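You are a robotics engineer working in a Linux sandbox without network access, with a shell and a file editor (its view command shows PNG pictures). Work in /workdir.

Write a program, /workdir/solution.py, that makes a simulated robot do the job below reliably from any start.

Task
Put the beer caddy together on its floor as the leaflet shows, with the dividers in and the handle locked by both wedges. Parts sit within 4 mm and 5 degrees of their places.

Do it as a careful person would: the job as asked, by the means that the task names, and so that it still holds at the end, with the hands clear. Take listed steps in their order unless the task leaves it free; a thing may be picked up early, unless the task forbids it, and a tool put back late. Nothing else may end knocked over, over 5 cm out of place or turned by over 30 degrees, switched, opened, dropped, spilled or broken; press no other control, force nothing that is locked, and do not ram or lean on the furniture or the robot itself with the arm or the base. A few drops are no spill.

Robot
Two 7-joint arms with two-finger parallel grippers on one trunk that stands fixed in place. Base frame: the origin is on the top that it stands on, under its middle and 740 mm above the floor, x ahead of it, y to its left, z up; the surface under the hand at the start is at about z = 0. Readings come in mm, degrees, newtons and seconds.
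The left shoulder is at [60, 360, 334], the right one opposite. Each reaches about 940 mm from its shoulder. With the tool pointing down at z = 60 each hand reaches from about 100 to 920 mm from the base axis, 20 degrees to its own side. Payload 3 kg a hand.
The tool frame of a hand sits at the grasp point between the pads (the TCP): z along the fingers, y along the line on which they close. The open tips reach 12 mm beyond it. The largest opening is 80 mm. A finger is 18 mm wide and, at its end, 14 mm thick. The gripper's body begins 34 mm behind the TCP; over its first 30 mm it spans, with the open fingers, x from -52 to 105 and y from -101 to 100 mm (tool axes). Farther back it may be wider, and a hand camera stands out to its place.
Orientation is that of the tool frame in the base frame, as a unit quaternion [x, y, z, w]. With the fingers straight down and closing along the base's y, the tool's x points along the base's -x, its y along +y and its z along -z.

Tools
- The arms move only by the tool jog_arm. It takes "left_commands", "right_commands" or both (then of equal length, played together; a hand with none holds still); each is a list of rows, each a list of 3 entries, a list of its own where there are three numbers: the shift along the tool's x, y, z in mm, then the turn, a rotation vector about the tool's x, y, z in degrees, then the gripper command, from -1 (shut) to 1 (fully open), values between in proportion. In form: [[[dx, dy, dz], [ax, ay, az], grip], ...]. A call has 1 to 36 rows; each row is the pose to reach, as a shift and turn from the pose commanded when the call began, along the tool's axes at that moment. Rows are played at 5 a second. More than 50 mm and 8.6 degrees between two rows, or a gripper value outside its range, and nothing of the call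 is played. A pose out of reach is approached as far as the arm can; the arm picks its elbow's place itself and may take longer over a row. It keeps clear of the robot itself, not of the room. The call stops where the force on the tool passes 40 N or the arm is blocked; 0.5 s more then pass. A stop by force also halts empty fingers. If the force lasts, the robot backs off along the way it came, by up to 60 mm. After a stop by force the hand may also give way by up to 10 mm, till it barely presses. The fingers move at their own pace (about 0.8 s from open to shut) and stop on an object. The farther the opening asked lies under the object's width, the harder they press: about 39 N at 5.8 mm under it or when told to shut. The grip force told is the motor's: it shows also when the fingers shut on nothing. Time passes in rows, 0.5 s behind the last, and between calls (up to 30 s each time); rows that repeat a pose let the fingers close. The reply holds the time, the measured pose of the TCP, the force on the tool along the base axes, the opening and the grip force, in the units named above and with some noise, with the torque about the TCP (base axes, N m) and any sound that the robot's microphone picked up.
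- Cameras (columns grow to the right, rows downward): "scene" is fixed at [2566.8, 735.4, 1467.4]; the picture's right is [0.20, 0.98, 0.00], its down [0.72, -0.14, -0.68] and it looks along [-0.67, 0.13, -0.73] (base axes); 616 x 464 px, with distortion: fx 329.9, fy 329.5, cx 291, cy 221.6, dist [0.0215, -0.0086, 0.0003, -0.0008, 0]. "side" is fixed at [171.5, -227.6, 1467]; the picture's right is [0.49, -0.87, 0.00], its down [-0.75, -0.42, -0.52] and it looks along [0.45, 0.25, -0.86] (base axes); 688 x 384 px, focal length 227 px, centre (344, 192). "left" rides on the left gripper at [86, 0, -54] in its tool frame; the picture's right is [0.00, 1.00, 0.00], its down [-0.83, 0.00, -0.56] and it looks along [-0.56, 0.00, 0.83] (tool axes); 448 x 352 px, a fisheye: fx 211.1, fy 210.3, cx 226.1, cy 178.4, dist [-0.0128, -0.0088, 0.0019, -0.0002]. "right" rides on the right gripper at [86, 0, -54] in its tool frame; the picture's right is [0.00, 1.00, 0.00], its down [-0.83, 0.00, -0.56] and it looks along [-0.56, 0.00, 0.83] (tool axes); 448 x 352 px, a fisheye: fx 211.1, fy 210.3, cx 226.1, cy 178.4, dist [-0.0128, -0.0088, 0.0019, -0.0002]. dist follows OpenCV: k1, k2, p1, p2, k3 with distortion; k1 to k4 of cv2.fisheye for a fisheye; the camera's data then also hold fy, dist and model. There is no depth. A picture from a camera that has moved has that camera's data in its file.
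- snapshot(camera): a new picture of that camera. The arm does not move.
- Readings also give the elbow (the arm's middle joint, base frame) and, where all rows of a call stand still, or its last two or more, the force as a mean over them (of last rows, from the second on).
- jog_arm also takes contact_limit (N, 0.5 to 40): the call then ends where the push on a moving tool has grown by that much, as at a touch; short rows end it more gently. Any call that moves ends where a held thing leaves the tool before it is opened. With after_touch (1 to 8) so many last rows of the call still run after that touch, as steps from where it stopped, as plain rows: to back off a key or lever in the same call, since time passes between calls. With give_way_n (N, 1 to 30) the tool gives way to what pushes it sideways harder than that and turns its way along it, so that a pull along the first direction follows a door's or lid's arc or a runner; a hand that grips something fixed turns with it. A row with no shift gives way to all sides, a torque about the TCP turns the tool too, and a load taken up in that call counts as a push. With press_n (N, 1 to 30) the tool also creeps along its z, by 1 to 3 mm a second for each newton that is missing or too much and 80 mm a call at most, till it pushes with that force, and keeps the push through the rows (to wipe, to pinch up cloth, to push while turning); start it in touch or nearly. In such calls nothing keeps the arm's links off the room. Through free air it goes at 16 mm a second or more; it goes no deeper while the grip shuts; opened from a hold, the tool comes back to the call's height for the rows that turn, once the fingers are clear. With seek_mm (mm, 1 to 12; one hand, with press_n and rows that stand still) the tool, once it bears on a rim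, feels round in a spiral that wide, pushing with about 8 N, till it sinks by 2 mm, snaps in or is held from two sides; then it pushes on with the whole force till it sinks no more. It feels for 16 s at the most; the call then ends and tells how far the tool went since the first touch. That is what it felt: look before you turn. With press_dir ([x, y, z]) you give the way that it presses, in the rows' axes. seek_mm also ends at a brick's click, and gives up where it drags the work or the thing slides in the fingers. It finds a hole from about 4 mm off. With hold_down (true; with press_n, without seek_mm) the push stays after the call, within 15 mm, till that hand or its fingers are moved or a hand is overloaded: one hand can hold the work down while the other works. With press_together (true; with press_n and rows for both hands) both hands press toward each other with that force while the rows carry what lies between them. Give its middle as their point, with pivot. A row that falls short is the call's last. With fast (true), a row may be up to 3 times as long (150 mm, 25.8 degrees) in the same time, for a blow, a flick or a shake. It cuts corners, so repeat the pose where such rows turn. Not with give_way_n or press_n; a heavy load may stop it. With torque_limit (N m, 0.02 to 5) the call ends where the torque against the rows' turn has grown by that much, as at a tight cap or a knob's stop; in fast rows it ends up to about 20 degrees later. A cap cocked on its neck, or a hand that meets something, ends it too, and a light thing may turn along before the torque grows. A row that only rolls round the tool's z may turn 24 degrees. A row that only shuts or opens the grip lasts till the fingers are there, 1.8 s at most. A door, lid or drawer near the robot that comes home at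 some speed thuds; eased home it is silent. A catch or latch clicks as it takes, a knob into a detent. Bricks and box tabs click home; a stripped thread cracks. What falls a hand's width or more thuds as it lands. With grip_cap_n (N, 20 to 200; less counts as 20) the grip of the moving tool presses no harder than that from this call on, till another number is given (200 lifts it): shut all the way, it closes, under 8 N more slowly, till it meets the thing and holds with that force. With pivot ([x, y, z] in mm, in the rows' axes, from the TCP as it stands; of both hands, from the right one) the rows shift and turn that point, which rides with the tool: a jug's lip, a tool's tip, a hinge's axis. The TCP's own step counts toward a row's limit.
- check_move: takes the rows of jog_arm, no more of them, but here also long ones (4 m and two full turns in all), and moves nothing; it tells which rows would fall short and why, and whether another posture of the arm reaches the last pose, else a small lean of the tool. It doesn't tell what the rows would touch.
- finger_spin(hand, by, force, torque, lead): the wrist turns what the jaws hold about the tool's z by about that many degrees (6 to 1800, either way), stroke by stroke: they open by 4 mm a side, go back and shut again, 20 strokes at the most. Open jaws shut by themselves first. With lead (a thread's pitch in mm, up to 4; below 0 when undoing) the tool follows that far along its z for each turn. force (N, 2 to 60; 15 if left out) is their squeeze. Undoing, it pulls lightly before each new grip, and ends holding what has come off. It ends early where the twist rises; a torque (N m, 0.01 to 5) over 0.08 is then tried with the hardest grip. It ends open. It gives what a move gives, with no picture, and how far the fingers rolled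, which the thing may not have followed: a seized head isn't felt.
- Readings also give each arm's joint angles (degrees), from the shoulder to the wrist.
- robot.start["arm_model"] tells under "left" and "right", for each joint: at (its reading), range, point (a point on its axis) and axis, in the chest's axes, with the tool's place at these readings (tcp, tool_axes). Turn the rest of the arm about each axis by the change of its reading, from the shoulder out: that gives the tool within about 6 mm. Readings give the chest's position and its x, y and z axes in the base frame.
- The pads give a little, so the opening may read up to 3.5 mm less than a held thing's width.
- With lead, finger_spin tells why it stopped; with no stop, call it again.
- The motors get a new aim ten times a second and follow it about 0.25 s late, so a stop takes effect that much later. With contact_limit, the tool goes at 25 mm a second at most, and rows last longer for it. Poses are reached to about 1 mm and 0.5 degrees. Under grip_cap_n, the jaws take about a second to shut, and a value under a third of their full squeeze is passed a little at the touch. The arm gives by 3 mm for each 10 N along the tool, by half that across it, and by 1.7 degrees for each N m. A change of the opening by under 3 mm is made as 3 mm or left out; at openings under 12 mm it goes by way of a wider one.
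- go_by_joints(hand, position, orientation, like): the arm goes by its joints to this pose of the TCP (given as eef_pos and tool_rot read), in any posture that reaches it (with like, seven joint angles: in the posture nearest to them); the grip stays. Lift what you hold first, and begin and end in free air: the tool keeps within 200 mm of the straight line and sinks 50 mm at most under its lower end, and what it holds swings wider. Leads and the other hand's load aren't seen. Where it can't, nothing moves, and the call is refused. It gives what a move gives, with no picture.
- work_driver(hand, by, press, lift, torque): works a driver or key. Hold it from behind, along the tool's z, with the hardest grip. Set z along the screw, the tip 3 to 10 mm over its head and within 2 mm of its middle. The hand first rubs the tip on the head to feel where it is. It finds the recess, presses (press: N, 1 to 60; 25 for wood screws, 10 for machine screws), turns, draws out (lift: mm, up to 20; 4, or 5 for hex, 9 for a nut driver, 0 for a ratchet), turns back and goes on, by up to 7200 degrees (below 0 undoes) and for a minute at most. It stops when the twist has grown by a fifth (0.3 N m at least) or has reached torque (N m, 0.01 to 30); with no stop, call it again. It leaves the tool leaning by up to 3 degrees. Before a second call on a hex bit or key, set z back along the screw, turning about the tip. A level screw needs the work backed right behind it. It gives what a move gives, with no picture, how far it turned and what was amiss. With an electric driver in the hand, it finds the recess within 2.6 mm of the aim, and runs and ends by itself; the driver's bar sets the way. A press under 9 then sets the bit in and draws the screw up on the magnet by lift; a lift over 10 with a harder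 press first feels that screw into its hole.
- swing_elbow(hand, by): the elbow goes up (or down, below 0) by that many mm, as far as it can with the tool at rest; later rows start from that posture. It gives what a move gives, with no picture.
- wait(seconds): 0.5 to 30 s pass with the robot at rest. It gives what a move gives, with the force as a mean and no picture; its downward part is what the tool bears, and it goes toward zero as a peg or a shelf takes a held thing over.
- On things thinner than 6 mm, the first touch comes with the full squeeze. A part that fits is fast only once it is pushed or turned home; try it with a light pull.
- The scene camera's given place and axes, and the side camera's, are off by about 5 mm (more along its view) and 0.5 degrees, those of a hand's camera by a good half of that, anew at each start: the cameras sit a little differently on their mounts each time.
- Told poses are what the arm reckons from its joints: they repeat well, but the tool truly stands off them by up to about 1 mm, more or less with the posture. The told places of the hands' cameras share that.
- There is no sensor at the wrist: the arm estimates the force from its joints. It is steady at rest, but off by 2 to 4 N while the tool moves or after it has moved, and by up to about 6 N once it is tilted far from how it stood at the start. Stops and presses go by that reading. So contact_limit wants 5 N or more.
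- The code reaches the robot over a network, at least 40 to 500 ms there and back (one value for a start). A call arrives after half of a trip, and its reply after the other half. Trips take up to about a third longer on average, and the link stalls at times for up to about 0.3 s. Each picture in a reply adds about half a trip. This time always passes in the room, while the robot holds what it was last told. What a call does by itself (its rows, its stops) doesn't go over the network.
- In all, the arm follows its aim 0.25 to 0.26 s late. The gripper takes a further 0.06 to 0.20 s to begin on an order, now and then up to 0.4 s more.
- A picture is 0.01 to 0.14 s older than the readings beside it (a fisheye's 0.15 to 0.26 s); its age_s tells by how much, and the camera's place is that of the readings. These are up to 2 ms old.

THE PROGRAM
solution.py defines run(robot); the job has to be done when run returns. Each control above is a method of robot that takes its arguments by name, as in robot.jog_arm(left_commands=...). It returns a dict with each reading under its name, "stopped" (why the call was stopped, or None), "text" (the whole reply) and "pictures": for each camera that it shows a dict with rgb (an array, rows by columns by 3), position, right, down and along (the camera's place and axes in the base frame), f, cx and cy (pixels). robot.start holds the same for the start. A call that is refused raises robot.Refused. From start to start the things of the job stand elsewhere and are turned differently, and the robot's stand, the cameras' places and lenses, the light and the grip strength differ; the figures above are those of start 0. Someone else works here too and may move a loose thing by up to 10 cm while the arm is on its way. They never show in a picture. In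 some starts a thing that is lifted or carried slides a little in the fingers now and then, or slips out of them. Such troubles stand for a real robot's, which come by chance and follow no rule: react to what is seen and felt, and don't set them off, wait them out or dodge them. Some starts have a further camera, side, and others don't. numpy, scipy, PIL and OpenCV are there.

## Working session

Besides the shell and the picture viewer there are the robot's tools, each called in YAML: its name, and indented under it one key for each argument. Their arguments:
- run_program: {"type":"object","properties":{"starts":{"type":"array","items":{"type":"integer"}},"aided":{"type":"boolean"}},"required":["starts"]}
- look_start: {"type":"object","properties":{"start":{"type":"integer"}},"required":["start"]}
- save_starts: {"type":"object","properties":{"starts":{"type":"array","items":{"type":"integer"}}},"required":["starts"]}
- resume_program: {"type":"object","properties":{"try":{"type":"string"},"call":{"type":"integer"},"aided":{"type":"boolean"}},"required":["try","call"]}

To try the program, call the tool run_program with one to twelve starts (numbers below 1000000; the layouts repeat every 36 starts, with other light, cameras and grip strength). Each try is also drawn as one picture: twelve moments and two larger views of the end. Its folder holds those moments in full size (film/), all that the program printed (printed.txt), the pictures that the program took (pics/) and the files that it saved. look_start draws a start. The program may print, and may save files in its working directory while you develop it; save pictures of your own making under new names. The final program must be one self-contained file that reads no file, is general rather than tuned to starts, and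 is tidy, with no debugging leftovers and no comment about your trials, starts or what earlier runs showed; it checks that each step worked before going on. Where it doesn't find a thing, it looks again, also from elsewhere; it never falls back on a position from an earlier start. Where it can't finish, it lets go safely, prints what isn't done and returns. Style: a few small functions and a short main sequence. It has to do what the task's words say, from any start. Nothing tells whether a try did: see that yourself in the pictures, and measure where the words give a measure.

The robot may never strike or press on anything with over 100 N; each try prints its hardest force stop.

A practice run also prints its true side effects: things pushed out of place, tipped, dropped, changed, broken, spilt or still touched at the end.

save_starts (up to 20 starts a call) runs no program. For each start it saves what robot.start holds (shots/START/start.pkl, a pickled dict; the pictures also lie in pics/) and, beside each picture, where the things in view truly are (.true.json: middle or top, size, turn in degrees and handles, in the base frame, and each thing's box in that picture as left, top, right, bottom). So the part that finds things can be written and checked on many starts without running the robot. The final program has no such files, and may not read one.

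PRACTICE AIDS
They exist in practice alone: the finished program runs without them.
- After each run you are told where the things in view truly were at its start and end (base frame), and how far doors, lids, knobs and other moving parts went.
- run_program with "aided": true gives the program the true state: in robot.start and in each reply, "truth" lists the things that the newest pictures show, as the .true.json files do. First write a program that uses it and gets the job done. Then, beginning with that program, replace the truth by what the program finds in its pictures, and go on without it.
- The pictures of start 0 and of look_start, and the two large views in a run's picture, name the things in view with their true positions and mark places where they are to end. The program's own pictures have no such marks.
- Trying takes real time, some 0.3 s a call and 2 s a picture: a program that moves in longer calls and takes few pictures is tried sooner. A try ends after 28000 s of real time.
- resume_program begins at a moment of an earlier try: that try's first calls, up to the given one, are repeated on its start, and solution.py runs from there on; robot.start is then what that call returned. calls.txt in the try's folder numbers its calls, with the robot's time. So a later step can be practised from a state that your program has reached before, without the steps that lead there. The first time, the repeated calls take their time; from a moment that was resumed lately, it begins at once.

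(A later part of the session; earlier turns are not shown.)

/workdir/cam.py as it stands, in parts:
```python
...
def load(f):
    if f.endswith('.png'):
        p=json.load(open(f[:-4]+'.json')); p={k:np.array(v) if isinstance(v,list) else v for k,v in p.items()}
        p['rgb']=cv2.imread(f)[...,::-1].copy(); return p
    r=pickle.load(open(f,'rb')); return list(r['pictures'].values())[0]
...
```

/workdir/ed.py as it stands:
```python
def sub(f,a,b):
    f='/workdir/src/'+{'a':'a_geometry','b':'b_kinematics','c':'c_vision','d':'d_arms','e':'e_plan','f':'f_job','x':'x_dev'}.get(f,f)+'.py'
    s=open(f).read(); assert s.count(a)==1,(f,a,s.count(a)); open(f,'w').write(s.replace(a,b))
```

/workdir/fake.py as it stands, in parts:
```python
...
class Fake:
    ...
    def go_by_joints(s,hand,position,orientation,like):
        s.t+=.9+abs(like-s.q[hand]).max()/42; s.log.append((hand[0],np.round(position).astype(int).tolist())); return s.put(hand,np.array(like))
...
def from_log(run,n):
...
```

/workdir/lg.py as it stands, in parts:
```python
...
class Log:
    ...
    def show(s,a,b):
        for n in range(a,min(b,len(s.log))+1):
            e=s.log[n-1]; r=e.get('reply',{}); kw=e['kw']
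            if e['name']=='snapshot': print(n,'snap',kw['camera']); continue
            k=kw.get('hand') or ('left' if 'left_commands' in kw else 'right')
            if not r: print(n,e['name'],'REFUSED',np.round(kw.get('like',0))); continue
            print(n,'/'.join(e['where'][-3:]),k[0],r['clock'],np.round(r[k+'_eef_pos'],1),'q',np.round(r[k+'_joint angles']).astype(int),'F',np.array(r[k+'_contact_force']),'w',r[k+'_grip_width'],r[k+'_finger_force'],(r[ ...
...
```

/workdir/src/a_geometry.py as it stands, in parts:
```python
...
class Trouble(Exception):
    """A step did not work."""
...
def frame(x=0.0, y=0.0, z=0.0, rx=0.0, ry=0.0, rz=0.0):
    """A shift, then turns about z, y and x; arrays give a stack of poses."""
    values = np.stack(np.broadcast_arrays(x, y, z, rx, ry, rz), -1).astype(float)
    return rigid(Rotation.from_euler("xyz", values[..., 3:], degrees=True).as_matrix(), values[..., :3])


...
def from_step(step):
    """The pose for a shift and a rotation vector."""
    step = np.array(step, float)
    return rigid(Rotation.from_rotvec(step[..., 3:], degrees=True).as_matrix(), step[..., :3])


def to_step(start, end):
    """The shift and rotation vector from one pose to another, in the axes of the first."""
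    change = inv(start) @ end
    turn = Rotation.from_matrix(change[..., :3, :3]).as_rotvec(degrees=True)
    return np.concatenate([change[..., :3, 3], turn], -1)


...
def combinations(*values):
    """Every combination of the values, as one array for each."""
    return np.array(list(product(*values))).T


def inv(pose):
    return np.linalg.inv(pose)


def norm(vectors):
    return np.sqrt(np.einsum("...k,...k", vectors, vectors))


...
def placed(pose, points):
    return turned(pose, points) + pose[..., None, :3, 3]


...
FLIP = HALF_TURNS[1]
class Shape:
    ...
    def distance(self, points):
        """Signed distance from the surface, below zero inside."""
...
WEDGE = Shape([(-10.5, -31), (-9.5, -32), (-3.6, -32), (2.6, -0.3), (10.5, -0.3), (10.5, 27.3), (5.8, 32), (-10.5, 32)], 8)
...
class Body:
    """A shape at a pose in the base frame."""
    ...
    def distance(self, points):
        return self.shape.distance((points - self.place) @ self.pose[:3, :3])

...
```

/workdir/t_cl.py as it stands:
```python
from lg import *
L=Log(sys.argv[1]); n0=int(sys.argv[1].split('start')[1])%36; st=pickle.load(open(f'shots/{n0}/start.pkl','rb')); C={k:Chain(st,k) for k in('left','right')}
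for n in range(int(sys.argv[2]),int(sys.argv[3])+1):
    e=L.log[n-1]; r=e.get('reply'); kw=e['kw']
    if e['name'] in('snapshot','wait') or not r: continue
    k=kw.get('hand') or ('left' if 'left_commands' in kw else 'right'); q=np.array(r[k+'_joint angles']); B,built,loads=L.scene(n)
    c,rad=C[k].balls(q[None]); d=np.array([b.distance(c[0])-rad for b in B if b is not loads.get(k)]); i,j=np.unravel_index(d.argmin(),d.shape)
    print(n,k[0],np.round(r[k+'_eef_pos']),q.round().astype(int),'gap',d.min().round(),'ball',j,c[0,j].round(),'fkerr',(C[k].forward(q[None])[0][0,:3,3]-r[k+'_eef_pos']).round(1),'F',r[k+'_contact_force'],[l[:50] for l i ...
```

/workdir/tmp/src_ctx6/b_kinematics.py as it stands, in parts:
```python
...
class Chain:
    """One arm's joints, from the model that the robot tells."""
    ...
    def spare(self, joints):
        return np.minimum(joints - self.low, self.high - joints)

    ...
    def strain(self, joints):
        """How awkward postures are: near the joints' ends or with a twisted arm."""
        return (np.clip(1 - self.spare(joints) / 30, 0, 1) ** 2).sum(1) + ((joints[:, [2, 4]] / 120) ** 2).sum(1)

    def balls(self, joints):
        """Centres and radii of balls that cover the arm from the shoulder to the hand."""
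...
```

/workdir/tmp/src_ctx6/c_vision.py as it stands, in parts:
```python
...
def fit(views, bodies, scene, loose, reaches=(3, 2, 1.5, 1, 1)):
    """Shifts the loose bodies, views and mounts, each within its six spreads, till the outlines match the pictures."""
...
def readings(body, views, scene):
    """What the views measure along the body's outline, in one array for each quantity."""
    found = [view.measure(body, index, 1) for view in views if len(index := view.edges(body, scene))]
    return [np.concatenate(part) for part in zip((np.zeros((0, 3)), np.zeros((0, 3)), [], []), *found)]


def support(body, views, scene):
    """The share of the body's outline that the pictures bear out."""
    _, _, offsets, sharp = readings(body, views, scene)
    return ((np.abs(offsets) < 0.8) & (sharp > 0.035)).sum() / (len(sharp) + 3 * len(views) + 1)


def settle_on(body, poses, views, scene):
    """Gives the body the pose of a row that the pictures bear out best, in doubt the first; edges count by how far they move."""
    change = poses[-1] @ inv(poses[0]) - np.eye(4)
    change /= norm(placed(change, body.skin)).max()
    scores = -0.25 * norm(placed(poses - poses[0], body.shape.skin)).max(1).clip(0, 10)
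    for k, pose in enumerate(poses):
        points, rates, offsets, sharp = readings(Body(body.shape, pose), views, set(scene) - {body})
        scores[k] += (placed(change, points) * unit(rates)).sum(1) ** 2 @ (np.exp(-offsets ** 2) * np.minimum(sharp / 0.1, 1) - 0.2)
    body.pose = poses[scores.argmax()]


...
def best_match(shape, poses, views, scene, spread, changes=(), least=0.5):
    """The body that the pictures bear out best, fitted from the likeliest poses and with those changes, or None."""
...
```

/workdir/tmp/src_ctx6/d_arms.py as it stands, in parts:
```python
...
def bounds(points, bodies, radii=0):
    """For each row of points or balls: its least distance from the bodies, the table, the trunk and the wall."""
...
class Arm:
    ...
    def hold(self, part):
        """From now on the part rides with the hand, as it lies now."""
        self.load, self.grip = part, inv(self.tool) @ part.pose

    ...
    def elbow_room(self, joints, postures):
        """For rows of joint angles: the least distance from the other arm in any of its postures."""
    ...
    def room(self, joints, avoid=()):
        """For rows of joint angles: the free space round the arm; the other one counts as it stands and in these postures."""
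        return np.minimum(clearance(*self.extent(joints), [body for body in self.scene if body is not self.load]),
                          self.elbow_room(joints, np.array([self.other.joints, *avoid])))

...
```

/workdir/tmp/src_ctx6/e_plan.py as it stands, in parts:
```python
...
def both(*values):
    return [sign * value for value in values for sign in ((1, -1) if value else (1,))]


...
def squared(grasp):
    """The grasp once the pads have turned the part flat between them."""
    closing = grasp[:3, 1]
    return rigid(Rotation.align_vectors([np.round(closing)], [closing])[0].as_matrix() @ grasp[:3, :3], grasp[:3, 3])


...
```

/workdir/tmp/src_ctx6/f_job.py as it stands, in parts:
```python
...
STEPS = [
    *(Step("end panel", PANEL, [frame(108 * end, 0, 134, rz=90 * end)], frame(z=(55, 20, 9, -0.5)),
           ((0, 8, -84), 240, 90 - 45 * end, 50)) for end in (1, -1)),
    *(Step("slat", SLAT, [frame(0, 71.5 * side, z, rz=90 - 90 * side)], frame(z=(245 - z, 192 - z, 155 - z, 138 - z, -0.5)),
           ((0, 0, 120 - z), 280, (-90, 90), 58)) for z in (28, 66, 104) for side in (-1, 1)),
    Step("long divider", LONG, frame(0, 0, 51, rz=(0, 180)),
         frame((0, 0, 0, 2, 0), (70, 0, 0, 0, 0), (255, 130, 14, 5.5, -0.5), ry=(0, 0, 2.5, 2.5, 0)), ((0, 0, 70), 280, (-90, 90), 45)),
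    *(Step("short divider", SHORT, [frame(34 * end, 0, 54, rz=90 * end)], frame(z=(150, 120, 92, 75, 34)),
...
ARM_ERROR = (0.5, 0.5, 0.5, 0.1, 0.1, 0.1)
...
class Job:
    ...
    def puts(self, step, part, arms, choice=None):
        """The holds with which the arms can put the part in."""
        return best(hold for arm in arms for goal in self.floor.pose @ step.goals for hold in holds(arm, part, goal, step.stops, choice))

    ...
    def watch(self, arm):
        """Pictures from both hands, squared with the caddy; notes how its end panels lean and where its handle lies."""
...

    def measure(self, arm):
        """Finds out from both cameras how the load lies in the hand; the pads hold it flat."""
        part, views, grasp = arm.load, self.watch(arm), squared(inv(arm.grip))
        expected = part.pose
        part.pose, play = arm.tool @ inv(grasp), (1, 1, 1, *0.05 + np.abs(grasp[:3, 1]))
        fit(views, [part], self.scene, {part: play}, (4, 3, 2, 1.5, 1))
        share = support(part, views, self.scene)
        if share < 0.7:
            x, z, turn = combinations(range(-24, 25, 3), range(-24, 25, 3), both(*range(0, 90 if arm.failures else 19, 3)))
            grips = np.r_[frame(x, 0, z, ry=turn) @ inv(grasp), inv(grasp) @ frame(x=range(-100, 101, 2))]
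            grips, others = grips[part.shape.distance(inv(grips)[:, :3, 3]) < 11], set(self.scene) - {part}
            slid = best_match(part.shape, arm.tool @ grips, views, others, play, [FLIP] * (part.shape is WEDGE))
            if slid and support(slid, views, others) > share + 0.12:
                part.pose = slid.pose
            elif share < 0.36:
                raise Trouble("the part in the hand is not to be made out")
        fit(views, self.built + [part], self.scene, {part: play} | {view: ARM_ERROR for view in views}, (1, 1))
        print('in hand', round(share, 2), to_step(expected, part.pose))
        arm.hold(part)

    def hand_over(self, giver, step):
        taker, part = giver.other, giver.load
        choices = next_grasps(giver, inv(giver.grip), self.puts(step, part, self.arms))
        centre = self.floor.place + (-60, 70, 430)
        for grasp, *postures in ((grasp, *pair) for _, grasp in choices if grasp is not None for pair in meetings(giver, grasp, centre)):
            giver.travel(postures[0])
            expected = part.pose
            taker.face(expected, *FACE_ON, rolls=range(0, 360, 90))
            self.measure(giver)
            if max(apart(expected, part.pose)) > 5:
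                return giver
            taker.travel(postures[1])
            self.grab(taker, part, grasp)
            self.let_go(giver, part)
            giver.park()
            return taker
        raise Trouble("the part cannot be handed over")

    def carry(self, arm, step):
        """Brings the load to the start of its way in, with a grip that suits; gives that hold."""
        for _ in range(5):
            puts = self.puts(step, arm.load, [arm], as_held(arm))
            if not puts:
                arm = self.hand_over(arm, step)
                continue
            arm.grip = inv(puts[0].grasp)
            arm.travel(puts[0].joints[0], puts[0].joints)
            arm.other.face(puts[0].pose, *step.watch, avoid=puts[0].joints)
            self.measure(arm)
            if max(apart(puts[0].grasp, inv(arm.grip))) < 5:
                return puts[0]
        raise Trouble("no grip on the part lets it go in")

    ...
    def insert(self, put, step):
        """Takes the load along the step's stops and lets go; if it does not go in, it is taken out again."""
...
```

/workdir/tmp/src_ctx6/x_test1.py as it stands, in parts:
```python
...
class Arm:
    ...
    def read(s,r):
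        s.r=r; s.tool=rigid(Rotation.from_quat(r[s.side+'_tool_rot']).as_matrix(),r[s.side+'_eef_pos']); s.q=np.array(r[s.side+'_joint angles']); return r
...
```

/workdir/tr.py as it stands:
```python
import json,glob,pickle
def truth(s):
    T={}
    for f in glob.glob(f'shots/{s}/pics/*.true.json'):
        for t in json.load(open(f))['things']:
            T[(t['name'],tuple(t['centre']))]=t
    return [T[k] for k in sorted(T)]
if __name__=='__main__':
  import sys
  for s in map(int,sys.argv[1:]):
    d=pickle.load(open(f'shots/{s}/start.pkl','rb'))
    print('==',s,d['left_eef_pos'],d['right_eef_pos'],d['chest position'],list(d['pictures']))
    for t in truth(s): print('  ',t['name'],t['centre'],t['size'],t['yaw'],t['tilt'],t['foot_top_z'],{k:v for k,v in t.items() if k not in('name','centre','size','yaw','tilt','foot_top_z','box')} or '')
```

```bash
cd /workdir && python - <<'EOF'
from ed import sub
sub('c','''def settle_on(body''','''def lead(rival, body, views, scene):
    """By how much the pictures bear out a rival better than the body, along the edges where the two differ."""
    change, shares = rival.pose @ inv(body.pose) - np.eye(4), []
    for each in (rival, body):
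        points, rates, offsets, sharp = readings(each, views, scene)
        weights = np.minimum((placed(change, points) * rates).sum(1) ** 2, 1)
        shares.append(weights @ ((np.abs(offsets) < 0.6) * np.minimum(sharp / 0.07, 1) ** 2) / (weights.sum() + 8))
    return shares[0] - shares[1]


def settle_on(body''')
s=open('src/f_job.py').read()
a=s.index('    def measure(self, arm):'); b=s.index('    def hand_over')
s=s[:a]+'''    def measure(self, arm, doubt=0.0):
        """Finds out from both cameras how the load lies in the hand; with more doubt it takes more to believe that it has slid."""
        part, views, grasp = arm.load, self.watch(arm), squared(inv(arm.grip))
        expected = part.pose
        part.pose, closing, others = arm.tool @ inv(grasp), np.abs(grasp[:3, 1]), set(self.scene) - {part}
        slid, play, firm = Body(part.shape, part.pose), np.r_[1, 1, 1, 0.05 + closing], np.r_[0.25 + 0.75 * closing, 0.05 + 0.15 * closing]
        fit(views, [part], others, {part: firm}, (2, 1.5, 1))
        fit(views, [slid], others, {slid: play}, (4, 3, 2, 1.5, 1))
        if (share := support(slid, views, others)) < 0.7:
            x, z, turn = combinations(range(-24, 25, 3), range(-24, 25, 3), both(*range(0, 90 if arm.failures else 19, 3)))
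            grips = np.r_[frame(x, 0, z, ry=turn) @ inv(grasp), inv(grasp) @ frame(x=range(-100, 101, 2))]
            grips = grips[part.shape.distance(inv(grips)[:, :3, 3]) < 11]
            slid = best_match(part.shape, arm.tool @ grips, views, others, play, [FLIP] * (part.shape is WEDGE), share + 0.1) or slid
        gain = lead(slid, part, views, others)
        if lead(slid, part, views, others) > doubt:
            part.pose = slid.pose
        fit(views, self.built + [part], self.scene, {part: firm} | {view: ARM_ERROR for view in views}, (1, 1))
        print('in hand', round(support(part, views, others), 2), to_step(expected, part.pose), round(gain, 2))
        if support(part, views, others) < 0.33:
            raise Trouble("the part in the hand is not to be made out")
        arm.hold(part)

'''+s[b:]
open('src/f_job.py','w').write(s)
sub('f','''            self.measure(arm)
            lag =''','''            self.measure(arm, doubt=0.17)
            lag =''')
sub('f','''frame((0, 0, 0, 2, 0), (70, 0, 0, 0, 0), (255, 130, 14, 5.5, -0.5), ry=(0, 0, 2.5, 2.5, 0)), ((0, 0, 70), 280, (-90, 90), 45))''',
'''frame((0, 0, 0, 2.8, 0.8), (70, 0, 0, 0, 0), (255, 130, 14, 5.5, -0.5), ry=(0, 0, 2.5, 2.5, 0)), ((0, 0, 80), 270, (-90, 90), 60))''')
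EOF
python t_cl.py 019_start16 598 640; python t_cl.py 019_start17 636 645;  python t_cl.py 019_start22 366 372; python lg.py 019_start22 360 374 | cut -c1-220
```

```text
598 l [ 580. -165.  232.] [ 22  51  37  63 -22  79  54] gap 53.0 ball 19 [ 600. -164.  359.] fkerr [0.8 0.1 0.8] F [0.5, 1.1, -0.3] []
599 l [ 581. -165.  115.] [ 22  61  35  63 -24  72  54] gap 3.0 ball 21 [ 617. -166.  296.] fkerr [ 0.2  0.1 -0.1] F [0.3, 0.5, -0.6] []
603 l [ 581. -165.  116.] [ 23  61  36  63 -24  72  53] gap 0.0 ball 21 [ 618. -166.  297.] fkerr [-0.2 -0.4 -0. ] F [-1.0, 0.6, -0.9] []
604 l [ 584. -164.  108.] [ 23  62  35  62 -24  72  53] gap -4.0 ball 21 [ 621. -166.  290.] fkerr [ 0.1 -0.4  0.6] F [-1.2, 1.3, -0.7] []
608 l [ 582. -164.  116.] [ 23  61  35  63 -24  72  53] gap -1.0 ball 21 [ 619. -165.  297.] fkerr [ 0.1 -0.1 -0.6] F [-1.1, 1.2, 0.5] []
609 l [ 583. -164.  117.] [ 22  60  35  66 -25  69  54] gap 7.0 ball 21 [ 612. -165.  299.] fkerr [-0.  -0.  -0.4] F [-1.4, 1.2, -1.9] []
610 l [ 584. -165.  109.] [ 23  60  34  65 -25  69  54] gap 3.0 ball 21 [ 614. -164.  292.] fkerr [0.7 0.7 0.2] F [-1.9, -0.7, 0.1] []
614 l [ 584. -164.  117.] [ 22  60  35  66 -25  69  54] gap 6.0 ball 21 [ 612. -165.  300.] fkerr [-0.1 -0.6  0.8] F [-1.2, 0.1, -0.9] []
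615 l [ 582. -164.  118.] [ 22  58  34  69 -26  66  55] gap 15.0 ball 21 [ 604. -165.  302.] fkerr [ 0.1 -0.6  0.7] F [-4.2, 0.2, -1.3] []
616 l [ 583. -165.  110.] [ 23  59  34  68 -26  66  55] gap 10.0 ball 3 [ 493. -139.  329.] fkerr [ 0.  -0.4 -0. ] F [-3.6, 2.0, 0.4] []
620 l [ 583. -164.  118.] [ 22  58  34  69 -26  66  55] gap 15.0 ball 21 [ 604. -165.  302.] fkerr [-0.1 -0.2  0.2] F [-1.1, -0.1, -1.5] []
621 l [ 582. -165.  118.] [ 23  57  33  70 -27  65  56] gap 13.0 ball 3 [ 487. -137.  336.] fkerr [0.8 0.2 0.7] F [-4.0, 1.1, 0.7] []
622 l [ 584. -165.  110.] [ 23  58  33  70 -27  64  56] gap 6.0 ball 3 [ 488. -137.  327.] fkerr [0.2 0.  0.3] F [-3.6, 0.3, -0.4] []
626 l [ 583. -164.  118.] [ 23  57  33  71 -27  64  56] gap 11.0 ball 3 [ 486. -136.  333.] fkerr [-0.2  0.4 -0.3] F [0.5, 2.0, -0.7] []
627 l [ 582. -165.  118.] [ 23  56  33  72 -28  63  57] gap 7.0 ball 3 [ 480. -135.  331.] fkerr [-0.2  0.1 -0.6] F [-2.4, 1.1, -1.8] []
628 l [ 583. -165.  110.] [ 23  57  32  72 -28  62  57] gap 1.0 ball 3 [ 482. -134.  323.] fkerr [ 0.8  0.4 -0.3] F [-3.7, -0.8, 0.5] []
632 l [ 583. -165.  118.] [ 23  56  32  72 -28  62  57] gap 7.0 ball 3 [ 479. -134.  330.] fkerr [-0.3  0.2 -1.1] F [-2.3, 0.1, -0.6] []
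633 l [ 582. -165.  118.] [ 23  55  32  74 -28  61  58] gap 5.0 ball 3 [ 475. -132.  329.] fkerr [ 0.2  0.5 -0.3] F [-3.1, 0.7, -2.2] []
634 l [ 585. -166.  116.] [ 23  55  32  73 -28  61  58] gap 2.0 ball 3 [ 477. -133.  326.] fkerr [ 0.2  0.2 -0.3] F [-6.2, 0.7, 1.2] ['the left forearm leant on something, up to 16 N']
638 l [ 582. -164.  118.] [ 23  55  32  74 -29  60  58] gap 3.0 ball 3 [ 473. -132.  328.] fkerr [-0.2 -0.3 -0.1] F [0.6, 1.6, -1.4] ['the left forearm leant on something, up to 16 N']
639 l [ 587. -163.  115.] [ 23  56  32  72 -28  62  57] gap 5.0 ball 3 [ 482. -133.  327.] fkerr [ 0.  -0.2  0. ] F [-0.1, 1.5, 1.4] []
640 l [ 587. -164.  112.] [ 23  56  32  72 -28  62  57] gap 1.0 ball 3 [ 482. -134.  324.] fkerr [-0.6 -0.9 -0.4] F [0.1, -0.2, -0.7] []
636 l [ 582. -165.  116.] [ 22  58  34  69 -27  66  56] gap 13.0 ball 3 [ 488. -137.  334.] fkerr [-0.3 -0.4  0.4] F [-0.8, 0.3, 0.2] []
637 l [ 581. -165.  115.] [ 22  57  34  71 -28  64  57] gap 9.0 ball 3 [ 483. -136.  332.] fkerr [ 0.1 -0.5  1. ] F [-1.7, -0.2, 1.4] []
638 l [ 584. -165.  108.] [ 22  58  34  70 -28  64  57] gap 4.0 ball 3 [ 486. -136.  324.] fkerr [ 0.6 -0.1  0.7] F [-3.6, -0.8, 3.0] []
642 l [ 582. -165.  115.] [ 22  57  34  71 -28  64  57] gap 8.0 ball 3 [ 483. -136.  330.] fkerr [-0.5 -0.4 -0.1] F [-1.5, -1.4, 0.7] []
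643 l [ 582. -166.  115.] [ 22  56  33  73 -29  61  58] gap 3.0 ball 3 [ 476. -134.  327.] fkerr [-1.  -0.8  0.4] F [-3.0, 0.6, 0.4] []
644 l [ 588. -167.  116.] [ 23  56  33  72 -29  61  58] gap 3.0 ball 3 [ 480. -134.  325.] fkerr [-0.2  0.4 -1.3] F [-6.3, 0.9, 1.9] ['the left forearm leant on something, up to 33 N']
367 r [ 379. -242.  554.] [ -4 -69   9 156  55  51 -55] gap 232.0 ball 15 [  65. -290.  334.] fkerr [ 0.  -0.4 -0.3] F [-2.7, 1.5, -1.6] []
368 r [ 338. -283.  616.] [-10 -77   5 152  47  58 -46] gap 229.0 ball 15 [  72. -291.  334.] fkerr [ 0.   0.3 -0.2] F [-2.8, 1.1, -2.4] []
369 r [ 210. -345.  695.] [-97 -83 -10 137  72 125 -63] gap 224.0 ball 17 [  83. -173.  357.] fkerr [-0.2  0.   0.3] F [-1.5, 0.4, -0.7] []
370 r [ 224. -387.  716.] [-83 -66  -8 130  72 127 -45] gap 226.0 ball 15 [ 129. -352.  334.] fkerr [-0.3 -0.5 -0.1] F [-1.9, 0.5, -1.2] ['the right wrist leant on something, up to 39 N']
371 r [ 225. -387.  716.] [-83 -66  -8 130  72 127 -45] gap 226.0 ball 15 [ 129. -352.  334.] fkerr [-0.5 -0.3 -0.2] F [-1.9, 0.5, -1.2] ['the right wrist leant on something, up to 13 N']
372 r [ 225. -387.  715.] [-83 -66  -8 130  72 127 -45] gap 226.0 ball 15 [ 129. -351.  334.] fkerr [-0.1  0.1 -0.3] F [-1.5, 0.4, -1.3] ['the right wrist leant on something, up to 17 N']
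360 go/swing/go_by_joints r 676.2 [ 340.6 -267.5  685.1] q [  1 -65   0 136  38  65 -40] F [-2.9  0.4 -2.1] w 80.0 0.2 
361 go/swing/go_by_joints r 677.7 [ 398.2 -200.8  479.8] q [  3 -60  13 161  63  44 -63] F [-2.2  1.3  0.6] w 80.0 0.1 
362 watch/look/settle r 678.9 [ 398.2 -200.8  479.8] q [  3 -60  13 161  62  44 -63] F [-2.2  1.3  0.6] w 80.0 0.1 
363 snap left
364 snap right
365 go_by_joints REFUSED [-22. -93.  -3. 144.  32.  71. -29.]
366 go_by_joints REFUSED [-10. -77.   5. 152.  47.  57. -46.]
367 swing/swing/go_by_joints r 683.2 [ 378.6 -242.4  553.8] q [ -4 -69   9 156  55  51 -55] F [-2.7  1.5 -1.6] w 80.0 0.0 
368 swing/swing/go_by_joints r 684.3 [ 338.3 -283.3  615.6] q [-10 -77   5 152  47  58 -46] F [-2.8  1.1 -2.4] w 80.0 0.0 
369 swing/swing/go_by_joints r 687.6 [ 209.9 -345.1  694.8] q [-97 -83 -10 137  72 125 -63] F [-1.5  0.4 -0.7] w 80.0 0.0 
370 swing/swing/go_by_joints r 689.2 [ 224.4 -387.2  716.2] q [-83 -66  -8 130  72 127 -45] F [-1.9  0.5 -1.2] w 80.0 0.1 stopped (right hand): the force on the t
371 fingers/move/jog r 690.0 [ 224.6 -387.4  716.3] q [-83 -66  -8 130  72 127 -45] F [-1.9  0.5 -1.2] w 80.0 0.0 
372 go/swing/go_by_joints r 691.8 [ 224.6 -386.9  715.4] q [-83 -66  -8 130  72 127 -45] F [-1.5  0.4 -1.3] w 80.0 0.1 stopped (right hand): the arm was blocke
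373 fingers/move/jog r 692.7 [ 224.6 -386.8  715.4] q [-83 -66  -8 130  72 127 -45] F [-1.5  0.5 -1.2] w 80.0 0.0 
374 go/swing/go_by_joints r 695.8 [ 271.1 -305.2  943.7] q [-20 -53   1  93  38  77 -37] F [-1.6 -0.3 -0.4] w 80.0 0.1 
```

```bash
cd /workdir && python - <<'EOF'
from fake import *
J,L=from_log('019_start22',371)
print(L.log[369]['kw']); print(L.log[368]['kw']); print(L.log[369]['reply']['text'][:600])
for a in J.arms: print(a.side,a.joints,a.tool[:3,3],a.tool[:3,2]); 
c,r=J.right.chain.balls(J.right.joints[None]); print(np.c_[c[0],r].round())
print(J.right.room(J.right.joints[None]),J.right.elbow_room(J.right.joints[None],J.left.joints[None]))
print(L.log[364].get('refused')); 
L.show(350,360)
EOF
ls runs/019_start22 runs/019_start22/film; sed -n '365,374p' runs/019_start22/calls.txt | cut -c1-150
```

```text
{'hand': 'right', 'position': [381.4425677745678, -435.6310929336516, 677.0607771663824], 'like': [-50.28790579428852, -24.571588557819155, -1.0417941271161748, 115.02327713729903, 73.71993143236352, 130.50946931935562, -2.363266811096004], 'orientation': [0.12118561422578361, 0.7659105455495641, 0.6313932243768193, 0.006138349267701635]}
{'hand': 'right', 'position': [210.26491914230482, -345.3899771770476, 694.7448357123485], 'like': [-22.20817923754406, -92.94551794397577, -2.7297965946167526, 144.0257584095531, 31.646446428492347, 70.58507599175039, -29.27084304067732], 'orientation': [-0.08730790699312642, 0.8296258387222586, 0.05652290948671829, 0.5485466778716509]}
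clock: 689.2
left_eef_pos: [495.6, -91.8, 534.5]
left_tool_rot: [0.771, -0.28, 0.539, 0.194]
left_contact_force: [1.9, -5.1, 4.5]
left_moment: [0.31, 0.71, 0.3]
left_grip_width: 8.6
left_finger_force: 29.1
left_joint angles: [-10.6, -11.9, 43.9, 121.3, -69.7, -10.0, -105.4]
left_elbow: [64.2, 302.0, 656.0]
right_eef_pos: [224.4, -387.2, 716.2]
right_tool_rot: [-0.014, 0.831, 0.285, 0.477]
right_contact_force: [-1.9, 0.5, -1.2]
right_moment: [0.18, -0.34, -0.11]
right_grip_width: 80.0
right_finger_force: 0.1
right_joint angles: [-83.2, -65.9, -7.7, 130.5, 72.0, 126.9, -44.9]
right_elbow: [19.0,
left [ -10.7  -12.    43.9  121.4  -69.7  -10.1 -105.4] [495.6 -91.5 534.4] [ 0.72 -0.6  -0.34]
right [-83.2 -65.9  -7.7 130.5  72.  126.9 -44.9] [ 224.4 -387.2  716.2] [ 0.79  0.49 -0.38]
[[   7. -427.  761.   52.]
 [  13. -413.  792.   52.]
 [  19. -400.  820.   53.]
 [  23. -388.  845.   53.]
 [  21. -352.  817.   52.]
 [  19. -316.  788.   52.]
 [  16. -278.  750.   54.]
 [  11. -243.  707.   56.]
 [   8. -195.  668.   58.]
 [   8. -132.  639.   58.]
 [   7.  -74.  612.   58.]
 [ -26. -111.  532.   62.]
 [  63. -105.  543.   62.]
 [ -10. -368.  334.   60.]
 [  60. -360.  334.   60.]
 [ 129. -352.  334.   60.]
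 [  50. -274.  373.   68.]
 [  39. -188.  411.   68.]
 [  29. -102.  450.   68.]
 [ 124. -450.  765.   46.]
 [ 103. -463.  775.   46.]
 [  79. -478.  787.   46.]
 [  56. -493.  798.   46.]
 [  28. -510.  812.   46.]
 [ 147. -505.  732.   27.]
 [ 107. -391.  795.   27.]]
[-21.01] [35.]
it found no way there; nothing moved
350 fingers/move/jog l 659.0 [782.4 -15.2  35.6] q [ 21  74   8  45   8  55 -72] F [-0.6 -0.5  1.1] w 8.6 29.2 
351 pick/move/jog l 661.5 [782.4 -15.6  86.2] q [ 21  68   8  50   8  56 -71] F [-0.6  1.1  0.5] w 8.6 28.9 
352 swing/swing/go_by_joints r 664.6 [ 602.3 -300.4  639.7] q [ 12 -16  -5 101   2  65  10] F [-1.1  1.3 -1.8] w 80.0 0.1 
353 swing/swing/go_by_joints r 666.2 [ 354.5 -360.5  991.2] q [  0 -40   0  85   0  60  10] F [-1.4 -0.1 -1.6] w 80.0 0.1 
354 swing/swing/go_by_joints l 668.4 [781.7  -2.4 444.3] q [  4  28  27  86 -31  23 -88] F [ 1.6 -4.7  3.6] w 8.6 29.0 
355 go_by_joints REFUSED [ -12.  -12.   45.  121.  -70.  -11. -105.]
356 swing/swing/go_by_joints l 670.1 [656.8 -48.6 556.9] q [ -3   8  35 104 -50   6 -97] F [ 1.1 -4.7  3.5] w 8.6 29.1 
357 go_by_joints REFUSED [ -12.  -12.   45.  121.  -70.  -11. -105.]
358 swing/swing/go_by_joints l 671.5 [576.  -73.9 565.7] q [  -2   -2   34  112  -62   -2 -100] F [ 2.1 -4.4  4.6] w 8.6 28.9 
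359 swing/swing/go_by_joints l 672.6 [495.4 -91.3 534.1] q [ -11  -12   44  121  -70  -10 -105] F [ 1.8 -5.5  3.6] w 8.6 29.3 
360 go/swing/go_by_joints r 676.2 [ 340.6 -267.5  685.1] q [  1 -65   0 136  38  65 -40] F [-2.9  0.4 -2.1] w 80.0 0.2 
runs/019_start22:
calls.txt
film
film.png
log.pkl
pics
printed.txt
solution.py

runs/019_start22/film:
00_0s.png
01_37s.png
02_81s.png
03_138s.png
04_201s.png
05_280s.png
06_413s.png
07_580s.png
08_803s.png
09_940s.png
10_1101s.png
11_1225s.png
365 695.8 s go_by_joints
366 697.5 s go_by_joints
367 698.4 s jog_arm
368 703.6 s go_by_joints
369 706.7 s go_by_joints
370 707.8 s wait
371 708.0 s snapshot
372 708.2 s snapshot
373 713.6 s go_by_joints
374 715.4 s go_by_joints
```

```bash
cd /workdir && python - <<'EOF'
from lg import *
ok=[];ref=[]
for d in sorted(glob.glob('runs/01[5-9]_*')):
    L=Log(d[5:]); 
    for n,e in enumerate(L.log,1):
        if e['name']!='go_by_joints': continue
        k=e['kw']['hand']; q=np.array(e['kw']['like']); q0=e['state']['arms'][k]['joints']
        if 'reply' in e:
            r=np.array(e['reply'][k+'_joint angles']); ok.append(r)
            if np.abs(r-q).max()>8: print(d[5:],n,k,q.round(),r.round(),e['reply']['stopped'] is not None)
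        else: ref.append((d[-2:],n,k[0],q0.round().astype(int),q.round().astype(int),e['refused'][:25]))
ok=np.array(ok); print(len(ok),len(ref)); print(np.percentile(ok,[0,1,5,95,99,100],axis=0).round())
c=Chain(pickle.load(open('shots/0/start.pkl','rb')),'right'); print(c.low,c.high)
for r in ref[::3]: print(*r)
EOF
```

```text
016_start6 165 left [  71.   -0.    8.  124.   -0.   56. -101.] [  61.    0.   18.  124.   -0.   57. -100.] False
016_start6 452 right [ 19.   3.   2. 117.  -0.  60.  20.] [ 27.   3.  -7. 117.   0.  60.  20.] False
016_start9 194 left [ 37.  -3.   5.  89.  11.  65. -35.] [ 53.  -3. -10.  89.  10.  65. -34.] False
016_start9 302 left [  71.   -0.    8.  124.    0.   56. -101.] [  56.   -0.   23.  124.    0.   56. -101.] False
017_start11 313 left [  41.   -9.   -0.  135.    3.  -16. -138.] [  34.   -9.    4.  135.   -6.  -16. -130.] False
017_start12 502 right [ 51.   2.  -4. 161. -13.  24. -30.] [ 42.   2.   6. 160. -14.  24. -30.] False
017_start12 588 left [ 33. -51. -28. 129.  58.  83. -48.] [  2. -42. -14. 127.  72. 102. -55.] False
017_start15 333 left [  44.   -7.   -3.  133.    3.  -16. -138.] [  32.   -7.    6.  133.   -8.  -16. -128.] FalseTraceback (most recent call last):
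  File "<stdin>", line 4, in <module>
  File "/workdir/lg.py", line 5, in __init__
    s.dir=glob.glob(f'/workdir/runs/{run}')[0]; d=pickle.load(open(s.dir+'/log.pkl','rb')); s.log=d['log']; s.marks=d['marks']
                                                              ~~~~^^^^^^^^^^^^^^^^^^^^^^^
FileNotFoundError: [Errno 2] No such file or directory: '/workdir/runs/018_start18/log.pkl'
```

```bash
cd /workdir && cat > t_gj.py <<'EOF'
from lg import *
ok=[];ref=[]
for d in sorted(glob.glob('runs/'+sys.argv[1]+'/log.pkl')):
    d=d[:-8]; L=Log(d[5:]); 
    for n,e in enumerate(L.log,1):
        if e['name']!='go_by_joints': continue
        k=e['kw']['hand']; q=np.array(e['kw']['like']); q0=e['state']['arms'][k]['joints']
        if 'reply' in e:
            r=np.array(e['reply'][k+'_joint angles']); ok.append(r)
            if np.abs(r-q).max()>16: print(d[5:],n,k,q.round(),r.round(),e['reply']['stopped'] is not None)
        else: ref.append((d[-2:],n,k[0],q0.round().astype(int),q.round().astype(int),e['refused'][:25]))
ok=np.array(ok); print(len(ok),len(ref)); print(np.percentile(ok,[0,1,5,95,99,100],axis=0).round())
c=Chain(pickle.load(open('shots/0/start.pkl','rb')),'right'); print(c.low,c.high)
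for r in ref[::len(ref)//25+1]: print(*r)
EOF
python t_gj.py '019_*'
```

```text
019_start17 583 right [  -6.   40.    9.   87.   75.  137. -121.] [  15.   41.  -18.   86.   87.  149. -123.] False
019_start17 703 right [ 24.   2.  -2.  72.   1. 109. -89.] [  7.   2.  15.  73.   0. 109. -89.] False
019_start22 369 right [-22. -93.  -3. 144.  32.  71. -29.] [-97. -83. -10. 137.  72. 125. -63.] False
019_start22 370 right [-50. -25.  -1. 115.  74. 131.  -2.] [-83. -66.  -8. 130.  72. 127. -45.] True
019_start22 372 right [-25. -64.   4. 122.  24. 102. -57.] [-83. -66.  -8. 130.  72. 127. -45.] True
019_start22 432 right [  4. -22.  13. 120.  33.  50.  -7.] [-2. 55. 16. 65. 18. 63. 75.] True
019_start54 496 left [  6.  79.  61.  55.  64. 105. -16.] [-157.  -66. -162.   55.  102.  122.  -18.] False
019_start62 393 right [ -7.  34.   7.  93.  73. 140.  57.] [ 14.  36. -20.  92.  83. 151.  55.] False
1328 74
[[-157.  -83. -162.   33. -117.  -16. -204.]
 [ -24.  -66.  -39.   41.  -66.    6. -172.]
 [ -11.  -40.  -16.   54.  -16.   27. -135.]
 [  57.   52.   28.  149.   72.  121.   85.]
 [  75.   65.   44.  161.   92.  139.  113.]
 [  94.   71.   69.  166.  140.  151.  115.]]
[-164.  -99. -164.   30. -164.  -33. -209.] [164.  99. 164. 174. 164. 179. 119.]
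16 208 l [ 25 -17 -17 119  36  50   6] [ 10  46  17  86  90 122  59] it found no way there; no
16 270 r [ 15   8 -11  65  -2 120 -80] [ -2  30   5 113  92 137 -46] it found no way there; no
16 440 l [ 63 -19   8 127 -66 100 -37] [  92   26  -18  134 -117  124   -4] it found no way there; no
16 683 r [ -15   34   21   88   66  128 -173] [ -11   36   13  101   81  133 -165] it found no way there; no
17 203 l [-16  42  12  55  64 114 -62] [  3  57  33  70  84 120 -66] it found no way there; no
17 264 r [  6  18  -2  90  45 128 -63] [ -2  30   5 113  92 137 -46] it found no way there; no
17 390 l [ 36  -3   2 119  54  45  95] [ 44  23 -22  47  33  93 -84] it found no way there; no
17 599 l [ -6  59  26  50  71 118 -63] [  3  70  40  51  71 122 -59] it found no way there; no
17 727 l [ 24  16   6  70  36  95 -84] [  6  43  19  35  61 126 -71] it found no way there; no
17 734 l [  5  56  28  44  67 124 -65] [  4  69  39  52  72 123 -60] it found no way there; no
19 265 r [ 12   7  -8  67  -2 120 -80] [ -2  30   5 113  92 137 -46] it found no way there; no
19 321 l [  32   21  -19  118   -2   16 -105] [  40   -9    2  135    3  -16 -137] it found no way there; no
22 299 r [ 12   7  -9  66  -2 119 -80] [ -2  30   5 113  92 137 -46] it found no way there; no
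22 355 l [  4  28  27  86 -31  23 -88] [ -12  -12   45  121  -70  -11 -105] it found no way there; no
22 366 r [  3 -60  13 161  62  44 -63] [-10 -77   5 152  47  57 -46] it found no way there; no
54 493 l [  -2   27   28   69   53   88 -121] [-33  48  51  55  69 110 -58] it found no way there; no
62 209 l [ 27 -18 -14 120  31  46  14] [ 14  50  20  80  92 117  61] it found no way there; no
62 223 l [ 15  44  22  87  94 114  60] [ 20  19   9  66  21  95 -87] it found no way there; no
62 335 l [ 18  36  11  90  79 101  52] [ 12  52  23  81  97 120  64] it found no way there; no
62 616 l [ 40  15  -1  66  10  93 -81] [-10  64  27  77  65 120 -53] it found no way there; no
62 773 r [   9  -19    2   99    9   75 -138] [  -3    2    3  113   19   90 -144] it found no way there; no
62 808 l [-21  17  11  90  78 122  47] [ 19  49   9  87  83 130  92] it found no way there; no
62 824 r [  10  -19    1  109    9   75 -157] [  -3    2    3  113   19   90 -144] it found no way there; no
62 899 l [-20  21   9  84  77 129  46] [ 19  49   9  87  83 130  92] it found no way there; no
62 915 r [   1  -19    0  109    8   75 -156] [  -1   -9    2  111   14   83 -150] it found no way there; no
```

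```bash
cd /workdir && python lg.py 019_start54 490 530 | grep -v snap | cut -c1-150; python - <<'EOF'
import sys; sys.path.insert(0,'/workdir')
from lg import *
L=Log('019_start54'); print(L.log[495]['reply']['text'][-500:])
EOF
```

```text
492 swing/swing/go_by_joints l 810.2 [637.8 -22.3 551.5] q [  -2   27   28   69   53   88 -121] F [-0.5 -1.7 -1.4] w 80.0 0.0 
493 go_by_joints REFUSED [-33.  48.  51.  55.  69. 110. -58.]
494 swing/swing/go_by_joints l 811.8 [675.3  78.5 582.3] q [-18  37  40  62  61  99 -90] F [-0.4 -1.5  0.1] w 80.0 0.0 
495 swing/swing/go_by_joints l 813.3 [693.  240.2 633.8] q [-34  48  52  55  69 110 -58] F [-2.  -3.7  0.4] w 80.0 0.0 
496 go/swing/go_by_joints l 823.2 [ 543.6 -169.7  396.6] q [-157  -66 -162   55  102  122  -18] F [-1.1 -2.2  0.7] w 80.0 0.0 
497 grab/move/jog l 824.5 [ 543.1 -170.2  394.2] q [-158  -67 -159   54   99  121  -18] F [-0.6 -2.4 -0.3] w 22.3 0.1 
498 grab/move/jog l 827.4 [ 502.9 -193.3  433.1] q [-160  -58 -153   66   96  117  -22] F [-0.4 -2.3 -0.9] w 22.3 0.1 
499 fingers/move/jog l 828.4 [ 503.3 -193.   433.5] q [-160  -58 -153   66   96  117  -22] F [ 1.1 -1.6  0.8] w 8.5 38.9 
500 fingers/move/jog r 829.5 [ 450.9 -155.8  448.6] q [  29  -42    1  158   33   17 -128] F [ 1.7 -1.4 -1.5] w 22.5 0.0 
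501 let_go/move/jog r 830.8 [ 415.6 -185.4  486.8] q [  22  -54    3  159   30   29 -126] F [ 1.2  1.3 -3.8] w 22.5 0.0 
502 fingers/move/jog r 832.1 [ 415.6 -185.4  486.8] q [  22  -54    3  159   29   29 -126] F [ 1.3  1.2 -3.9] w 80.0 0.0 
503 go/swing/go_by_joints r 834.5 [ 430.  -225.6  819.5] q [  19  -40    0  105    1   60 -126] F [ 0.2  1.6 -3.9] w 80.0 0.1 
504 go/swing/go_by_joints r 835.3 [ 429.9 -225.5  819.5] q [  19  -40    0  105    1   60 -126] F [-1.   0.7 -3.9] w 80.0 0.1 
505 fingers/move/jog r 856.1 [ 429.9 -225.5  819.5] q [  19  -40    0  105    1   60 -126] F [-0.9  0.8 -3.7] w 80.0 0.1 
506 go/swing/go_by_joints r 858.8 [ 429.9 -225.4  819.6] q [ 20 -40   0 105   0  60 -45] F [ 0.6 -0.6 -2.6] w 80.0 0.0 
507 fingers/move/jog r 859.6 [ 429.8 -225.3  819.6] q [ 20 -40   0 105   0  60 -45] F [ 0.5 -0.8 -2.6] w 80.0 0.0 
508 go/swing/go_by_joints r 860.4 [ 429.8 -225.3  819.6] q [ 20 -40   0 105   0  60 -45] F [ 0.7 -0.8 -2.6] w 80.0 0.0 
509 fingers/move/jog r 878.3 [ 429.8 -225.3  819.6] q [ 20 -40   0 105   0  60 -45] F [ 0.7 -0.6 -2.7] w 80.0 0.0 
510 go/swing/go_by_joints r 879.6 [ 337.5 -259.   990.9] q [ 20 -40   0  85   0  60 -45] F [-0.4  0.1 -3.7] w 80.0 0.0 
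511 fingers/move/jog r 880.4 [ 337.8 -258.9  990.6] q [ 20 -40   0  85   0  60 -45] F [-0.3 -0.1 -3.6] w 80.0 0.0 
512 go/swing/go_by_joints r 881.3 [ 338.  -258.9  990.5] q [ 20 -40   0  85   0  60 -45] F [-0.3  0.  -3.4] w 80.0 0.1 
513 fingers/move/jog r 905.5 [ 338.  -258.9  990.5] q [ 20 -40   0  85   0  60 -45] F [-0.4 -0.2 -3.6] w 80.0 0.1 
514 go/swing/go_by_joints r 906.9 [ 453.6 -360.5  819.3] q [  1 -40   0 105   0  60 -45] F [-0.7  2.2 -0.8] w 80.0 0.0 
515 fingers/move/jog r 907.6 [ 453.6 -360.1  819.7] q [  1 -40   0 105   0  60 -45] F [-0.4  1.9 -1.3] w 80.0 0.1 
516 go/swing/go_by_joints r 908.5 [ 453.5 -360.   819.7] q [  1 -40   0 105   0  60 -45] F [-0.4  1.9 -1.1] w 80.0 0.1 
517 fingers/move/jog r 925.2 [ 453.6 -360.   819.7] q [  1 -40   0 105   0  60 -45] F [-0.3  2.  -1.2] w 80.0 0.0 
518 go/swing/go_by_joints r 926.6 [ 337.3 -258.6  990.8] q [ 20 -40   0  85   0  60 -45] F [ 1.3  2.9 -4.3] w 80.0 0.1 
519 fingers/move/jog r 927.4 [ 337.6 -258.8  990.5] q [ 20 -40   0  85   0  60 -45] F [ 1.4  3.  -4.2] w 80.0 0.0 
520 go/swing/go_by_joints r 928.2 [ 337.8 -258.8  990.4] q [ 20 -40   0  85   0  60 -45] F [ 1.5  3.  -4.2] w 80.0 0.2 
521 swing/swing/go_by_joints l 952.3 [189.3 -25.4 995.7] q [-155  -20 -133   52  127  116   14] F [ 0.1 -3.8 -0.1] w 8.5 39.1 
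522 swing/swing/go_by_joints l 955.9 [-244.6  380.9 1075. ] q [-154   11  -94   36  140  111   48] F [-1.6 -2.3  2.6] w 8.5 38.9 
523 swing/swing/go_by_joints l 958.2 [-193.8  839.7  907.6] q [-105   22  -68   37  106  107   47] F [-0.9  0.3  1.9] w 8.5 39.4 
524 swing/swing/go_by_joints l 961.2 [376.5 972.1 678.1] q [-55  35 -50  37  78 104  47] F [-0.9  0.6  1. ] w 8.5 39.3 
525 swing/swing/go_by_joints l 963.5 [797.7 462.1 445. ] q [ -4  45 -27  40  46  99  45] F [-0.1  0.3  1.5] w 8.5 39.1 
526 swing/swing/go_by_joints l 965.6 [ 558.9 -195.9  260. ] q [45 56  0 40 11 95 45] F [-1.4 -0.9  1. ] w 8.5 38.9 
527 swing/swing/go_by_joints r 967.6 [ 574.9 -317.6  671.4] q [  0 -22   1 104  12  65 -81] F [ 0.3  0.8 -2.2] w 80.0 0.1 
528 swing/swing/go_by_joints r 969.2 [ 559.5 -450.9  336.7] q [ -17   -3   -1  122   24   71 -118] F [ 0.   0.  -2.4] w 80.0 0.1 
529 watch/look/settle r 970.3 [ 559.6 -450.6  337.1] q [ -17   -3   -1  122   24   71 -118] F [ 0.3 -0.2 -2.5] w 80.0 0.0 
oint angles: [-157.0, -66.1, -161.5, 54.6, 101.9, 122.4, -18.0]
left_elbow: [345.1, 211.1, 391.0]
right_eef_pos: [451.3, -155.4, 448.1]
right_tool_rot: [0.82, -0.384, 0.179, -0.384]
right_contact_force: [0.8, 0.9, -3.4]
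right_moment: [0.34, -0.16, 0.02]
right_grip_width: 8.5
right_finger_force: 39.1
right_joint angles: [28.4, -41.8, 1.2, 158.2, 32.6, 16.3, -127.7]
right_elbow: [-71.9, -429.0, 625.0]
chest position: [0.0, 0.1, 334.0]
chest axes: [[1.0, 0.0, 0.0], [0.0, 1.0, 0.0], [0.0, 0.0, 1.0]]
```

```bash
cd /workdir && python - <<'EOF'
from ed import sub
sub('b','''        """How awkward postures are: near the joints' ends or with a twisted arm."""
        return (np.clip(1 - self.spare(joints) / 30, 0, 1) ** 2).sum(1) + ((joints[:, [2, 4]] / 120) ** 2).sum(1)''',
'''        """How awkward postures are: near the joints' ends, with a twisted arm or with a low elbow."""
        return norm(np.c_[(1 - self.spare(joints) / 30).clip(0), joints[:, [2, 4]] / 120, (np.abs(joints[:, 1]) - 68).clip(0) / 6]) ** 2''')
sub('d','''        return found[self.chain.spare(found).min(1) > 4]''','''        return found[(self.chain.spare(found).min(1) > 4) & (self.chain.strain(found) < 2)]''')
sub('d','''        if (straight or short) and self.go_by_joints(tools[-1], joints):
            return
        if not short:''','''        if (straight or short) and self.go_by_joints(tools[-1], joints):
            if np.abs(joints - self.joints).max() > 45:
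                self.go_by_joints(tools[0], way[0])
                raise Trouble(f"the {self.side} arm took another posture")
        elif not short:''')
sub('e','''        tools = pose @ stops[0] @ from_step(np.outer((0, 0.5, 1), to_step(stops[0], stops[-1]))) @ poses[:, None]''','''        tools = pose @ stops[[0, -2, -1]] @ poses[:, None]''')
sub('e','(0, -20, 20, -45, 45))','both(0, 20, 45, 70))')
EOF
cat > t_put.py <<'EOF'
from fake import *
J,L=from_log(sys.argv[1],int(sys.argv[2])); step=STEPS[int(sys.argv[3])]
part=next(b for b in J.scene if b.shape is step.shape and b not in J.built)
t=time.time(); P=J.puts(step,part,J.arms); print(time.time()-t,len(P))
B=[b for b in J.scene if b is not part]
for h in P[:int(sys.argv[4])]:
    c,r=h.arm.chain.balls(h.joints); T=h.pose@h.grasp
    print(round(h.cost,2),h.arm.side,T[:3,3].round(),T[:3,2].round(2),T[:3,0].round(1),h.joints[-1].round(),bounds(c,B,r).round())
EOF
python t_put.py 019_start16 490 8 16
```

```text
0.8840086460113525 8
3.5 right [ 579. -164.  103.] [-0.14  0.   -0.99] [-1.   0.   0.1] [ 25.  25.  -5. 121.   7.  43.  15.] [35.  7. 15.]
4.76 left [ 543. -164.  103.] [ 0.14  0.   -0.99] [ 1.  -0.   0.1] [  4.  65.  60.  87. -69.  63. -98.] [35.  9.  5.]
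4.97 right [ 561. -164.  103.] [-0.28  0.   -0.96] [-1.   0.   0.3] [ 14.  26.   6. 118.   3.  52.  18.] [35. 20.  6.]
5.68 left [ 509. -164.  103.] [-0.14  0.   -0.99] [ 1.  -0.  -0.1] [  14.   55.   44.   86.  -34.   60. -114.] [35. 14.  7.]
5.96 left [ 509. -164.  103.] [-0.28  0.   -0.96] [ 1.  -0.  -0.3] [  22.   53.   34.   80.  -17.   65. -125.] [35. 14.  4.]
6.39 left [ 543. -164.  103.] [ 0.  0. -1.] [ 1. -0.  0.] [   4.   68.   63.   82.  -63.   69. -104.] [35. 14.  6.]
6.75 right [ 579. -164.  103.] [-0.14  0.   -0.99] [-1.   0.   0.1] [ 21.  25.  -1. 120.   5.  43.  17.] [35.  2. 14.]
6.83 left [ 579. -164.  103.] [-0.14  0.   -0.99] [-1.   0.   0.1] [ 26.  57.  28.  69. -19.  65.  52.] [35.  2.  3.]
```

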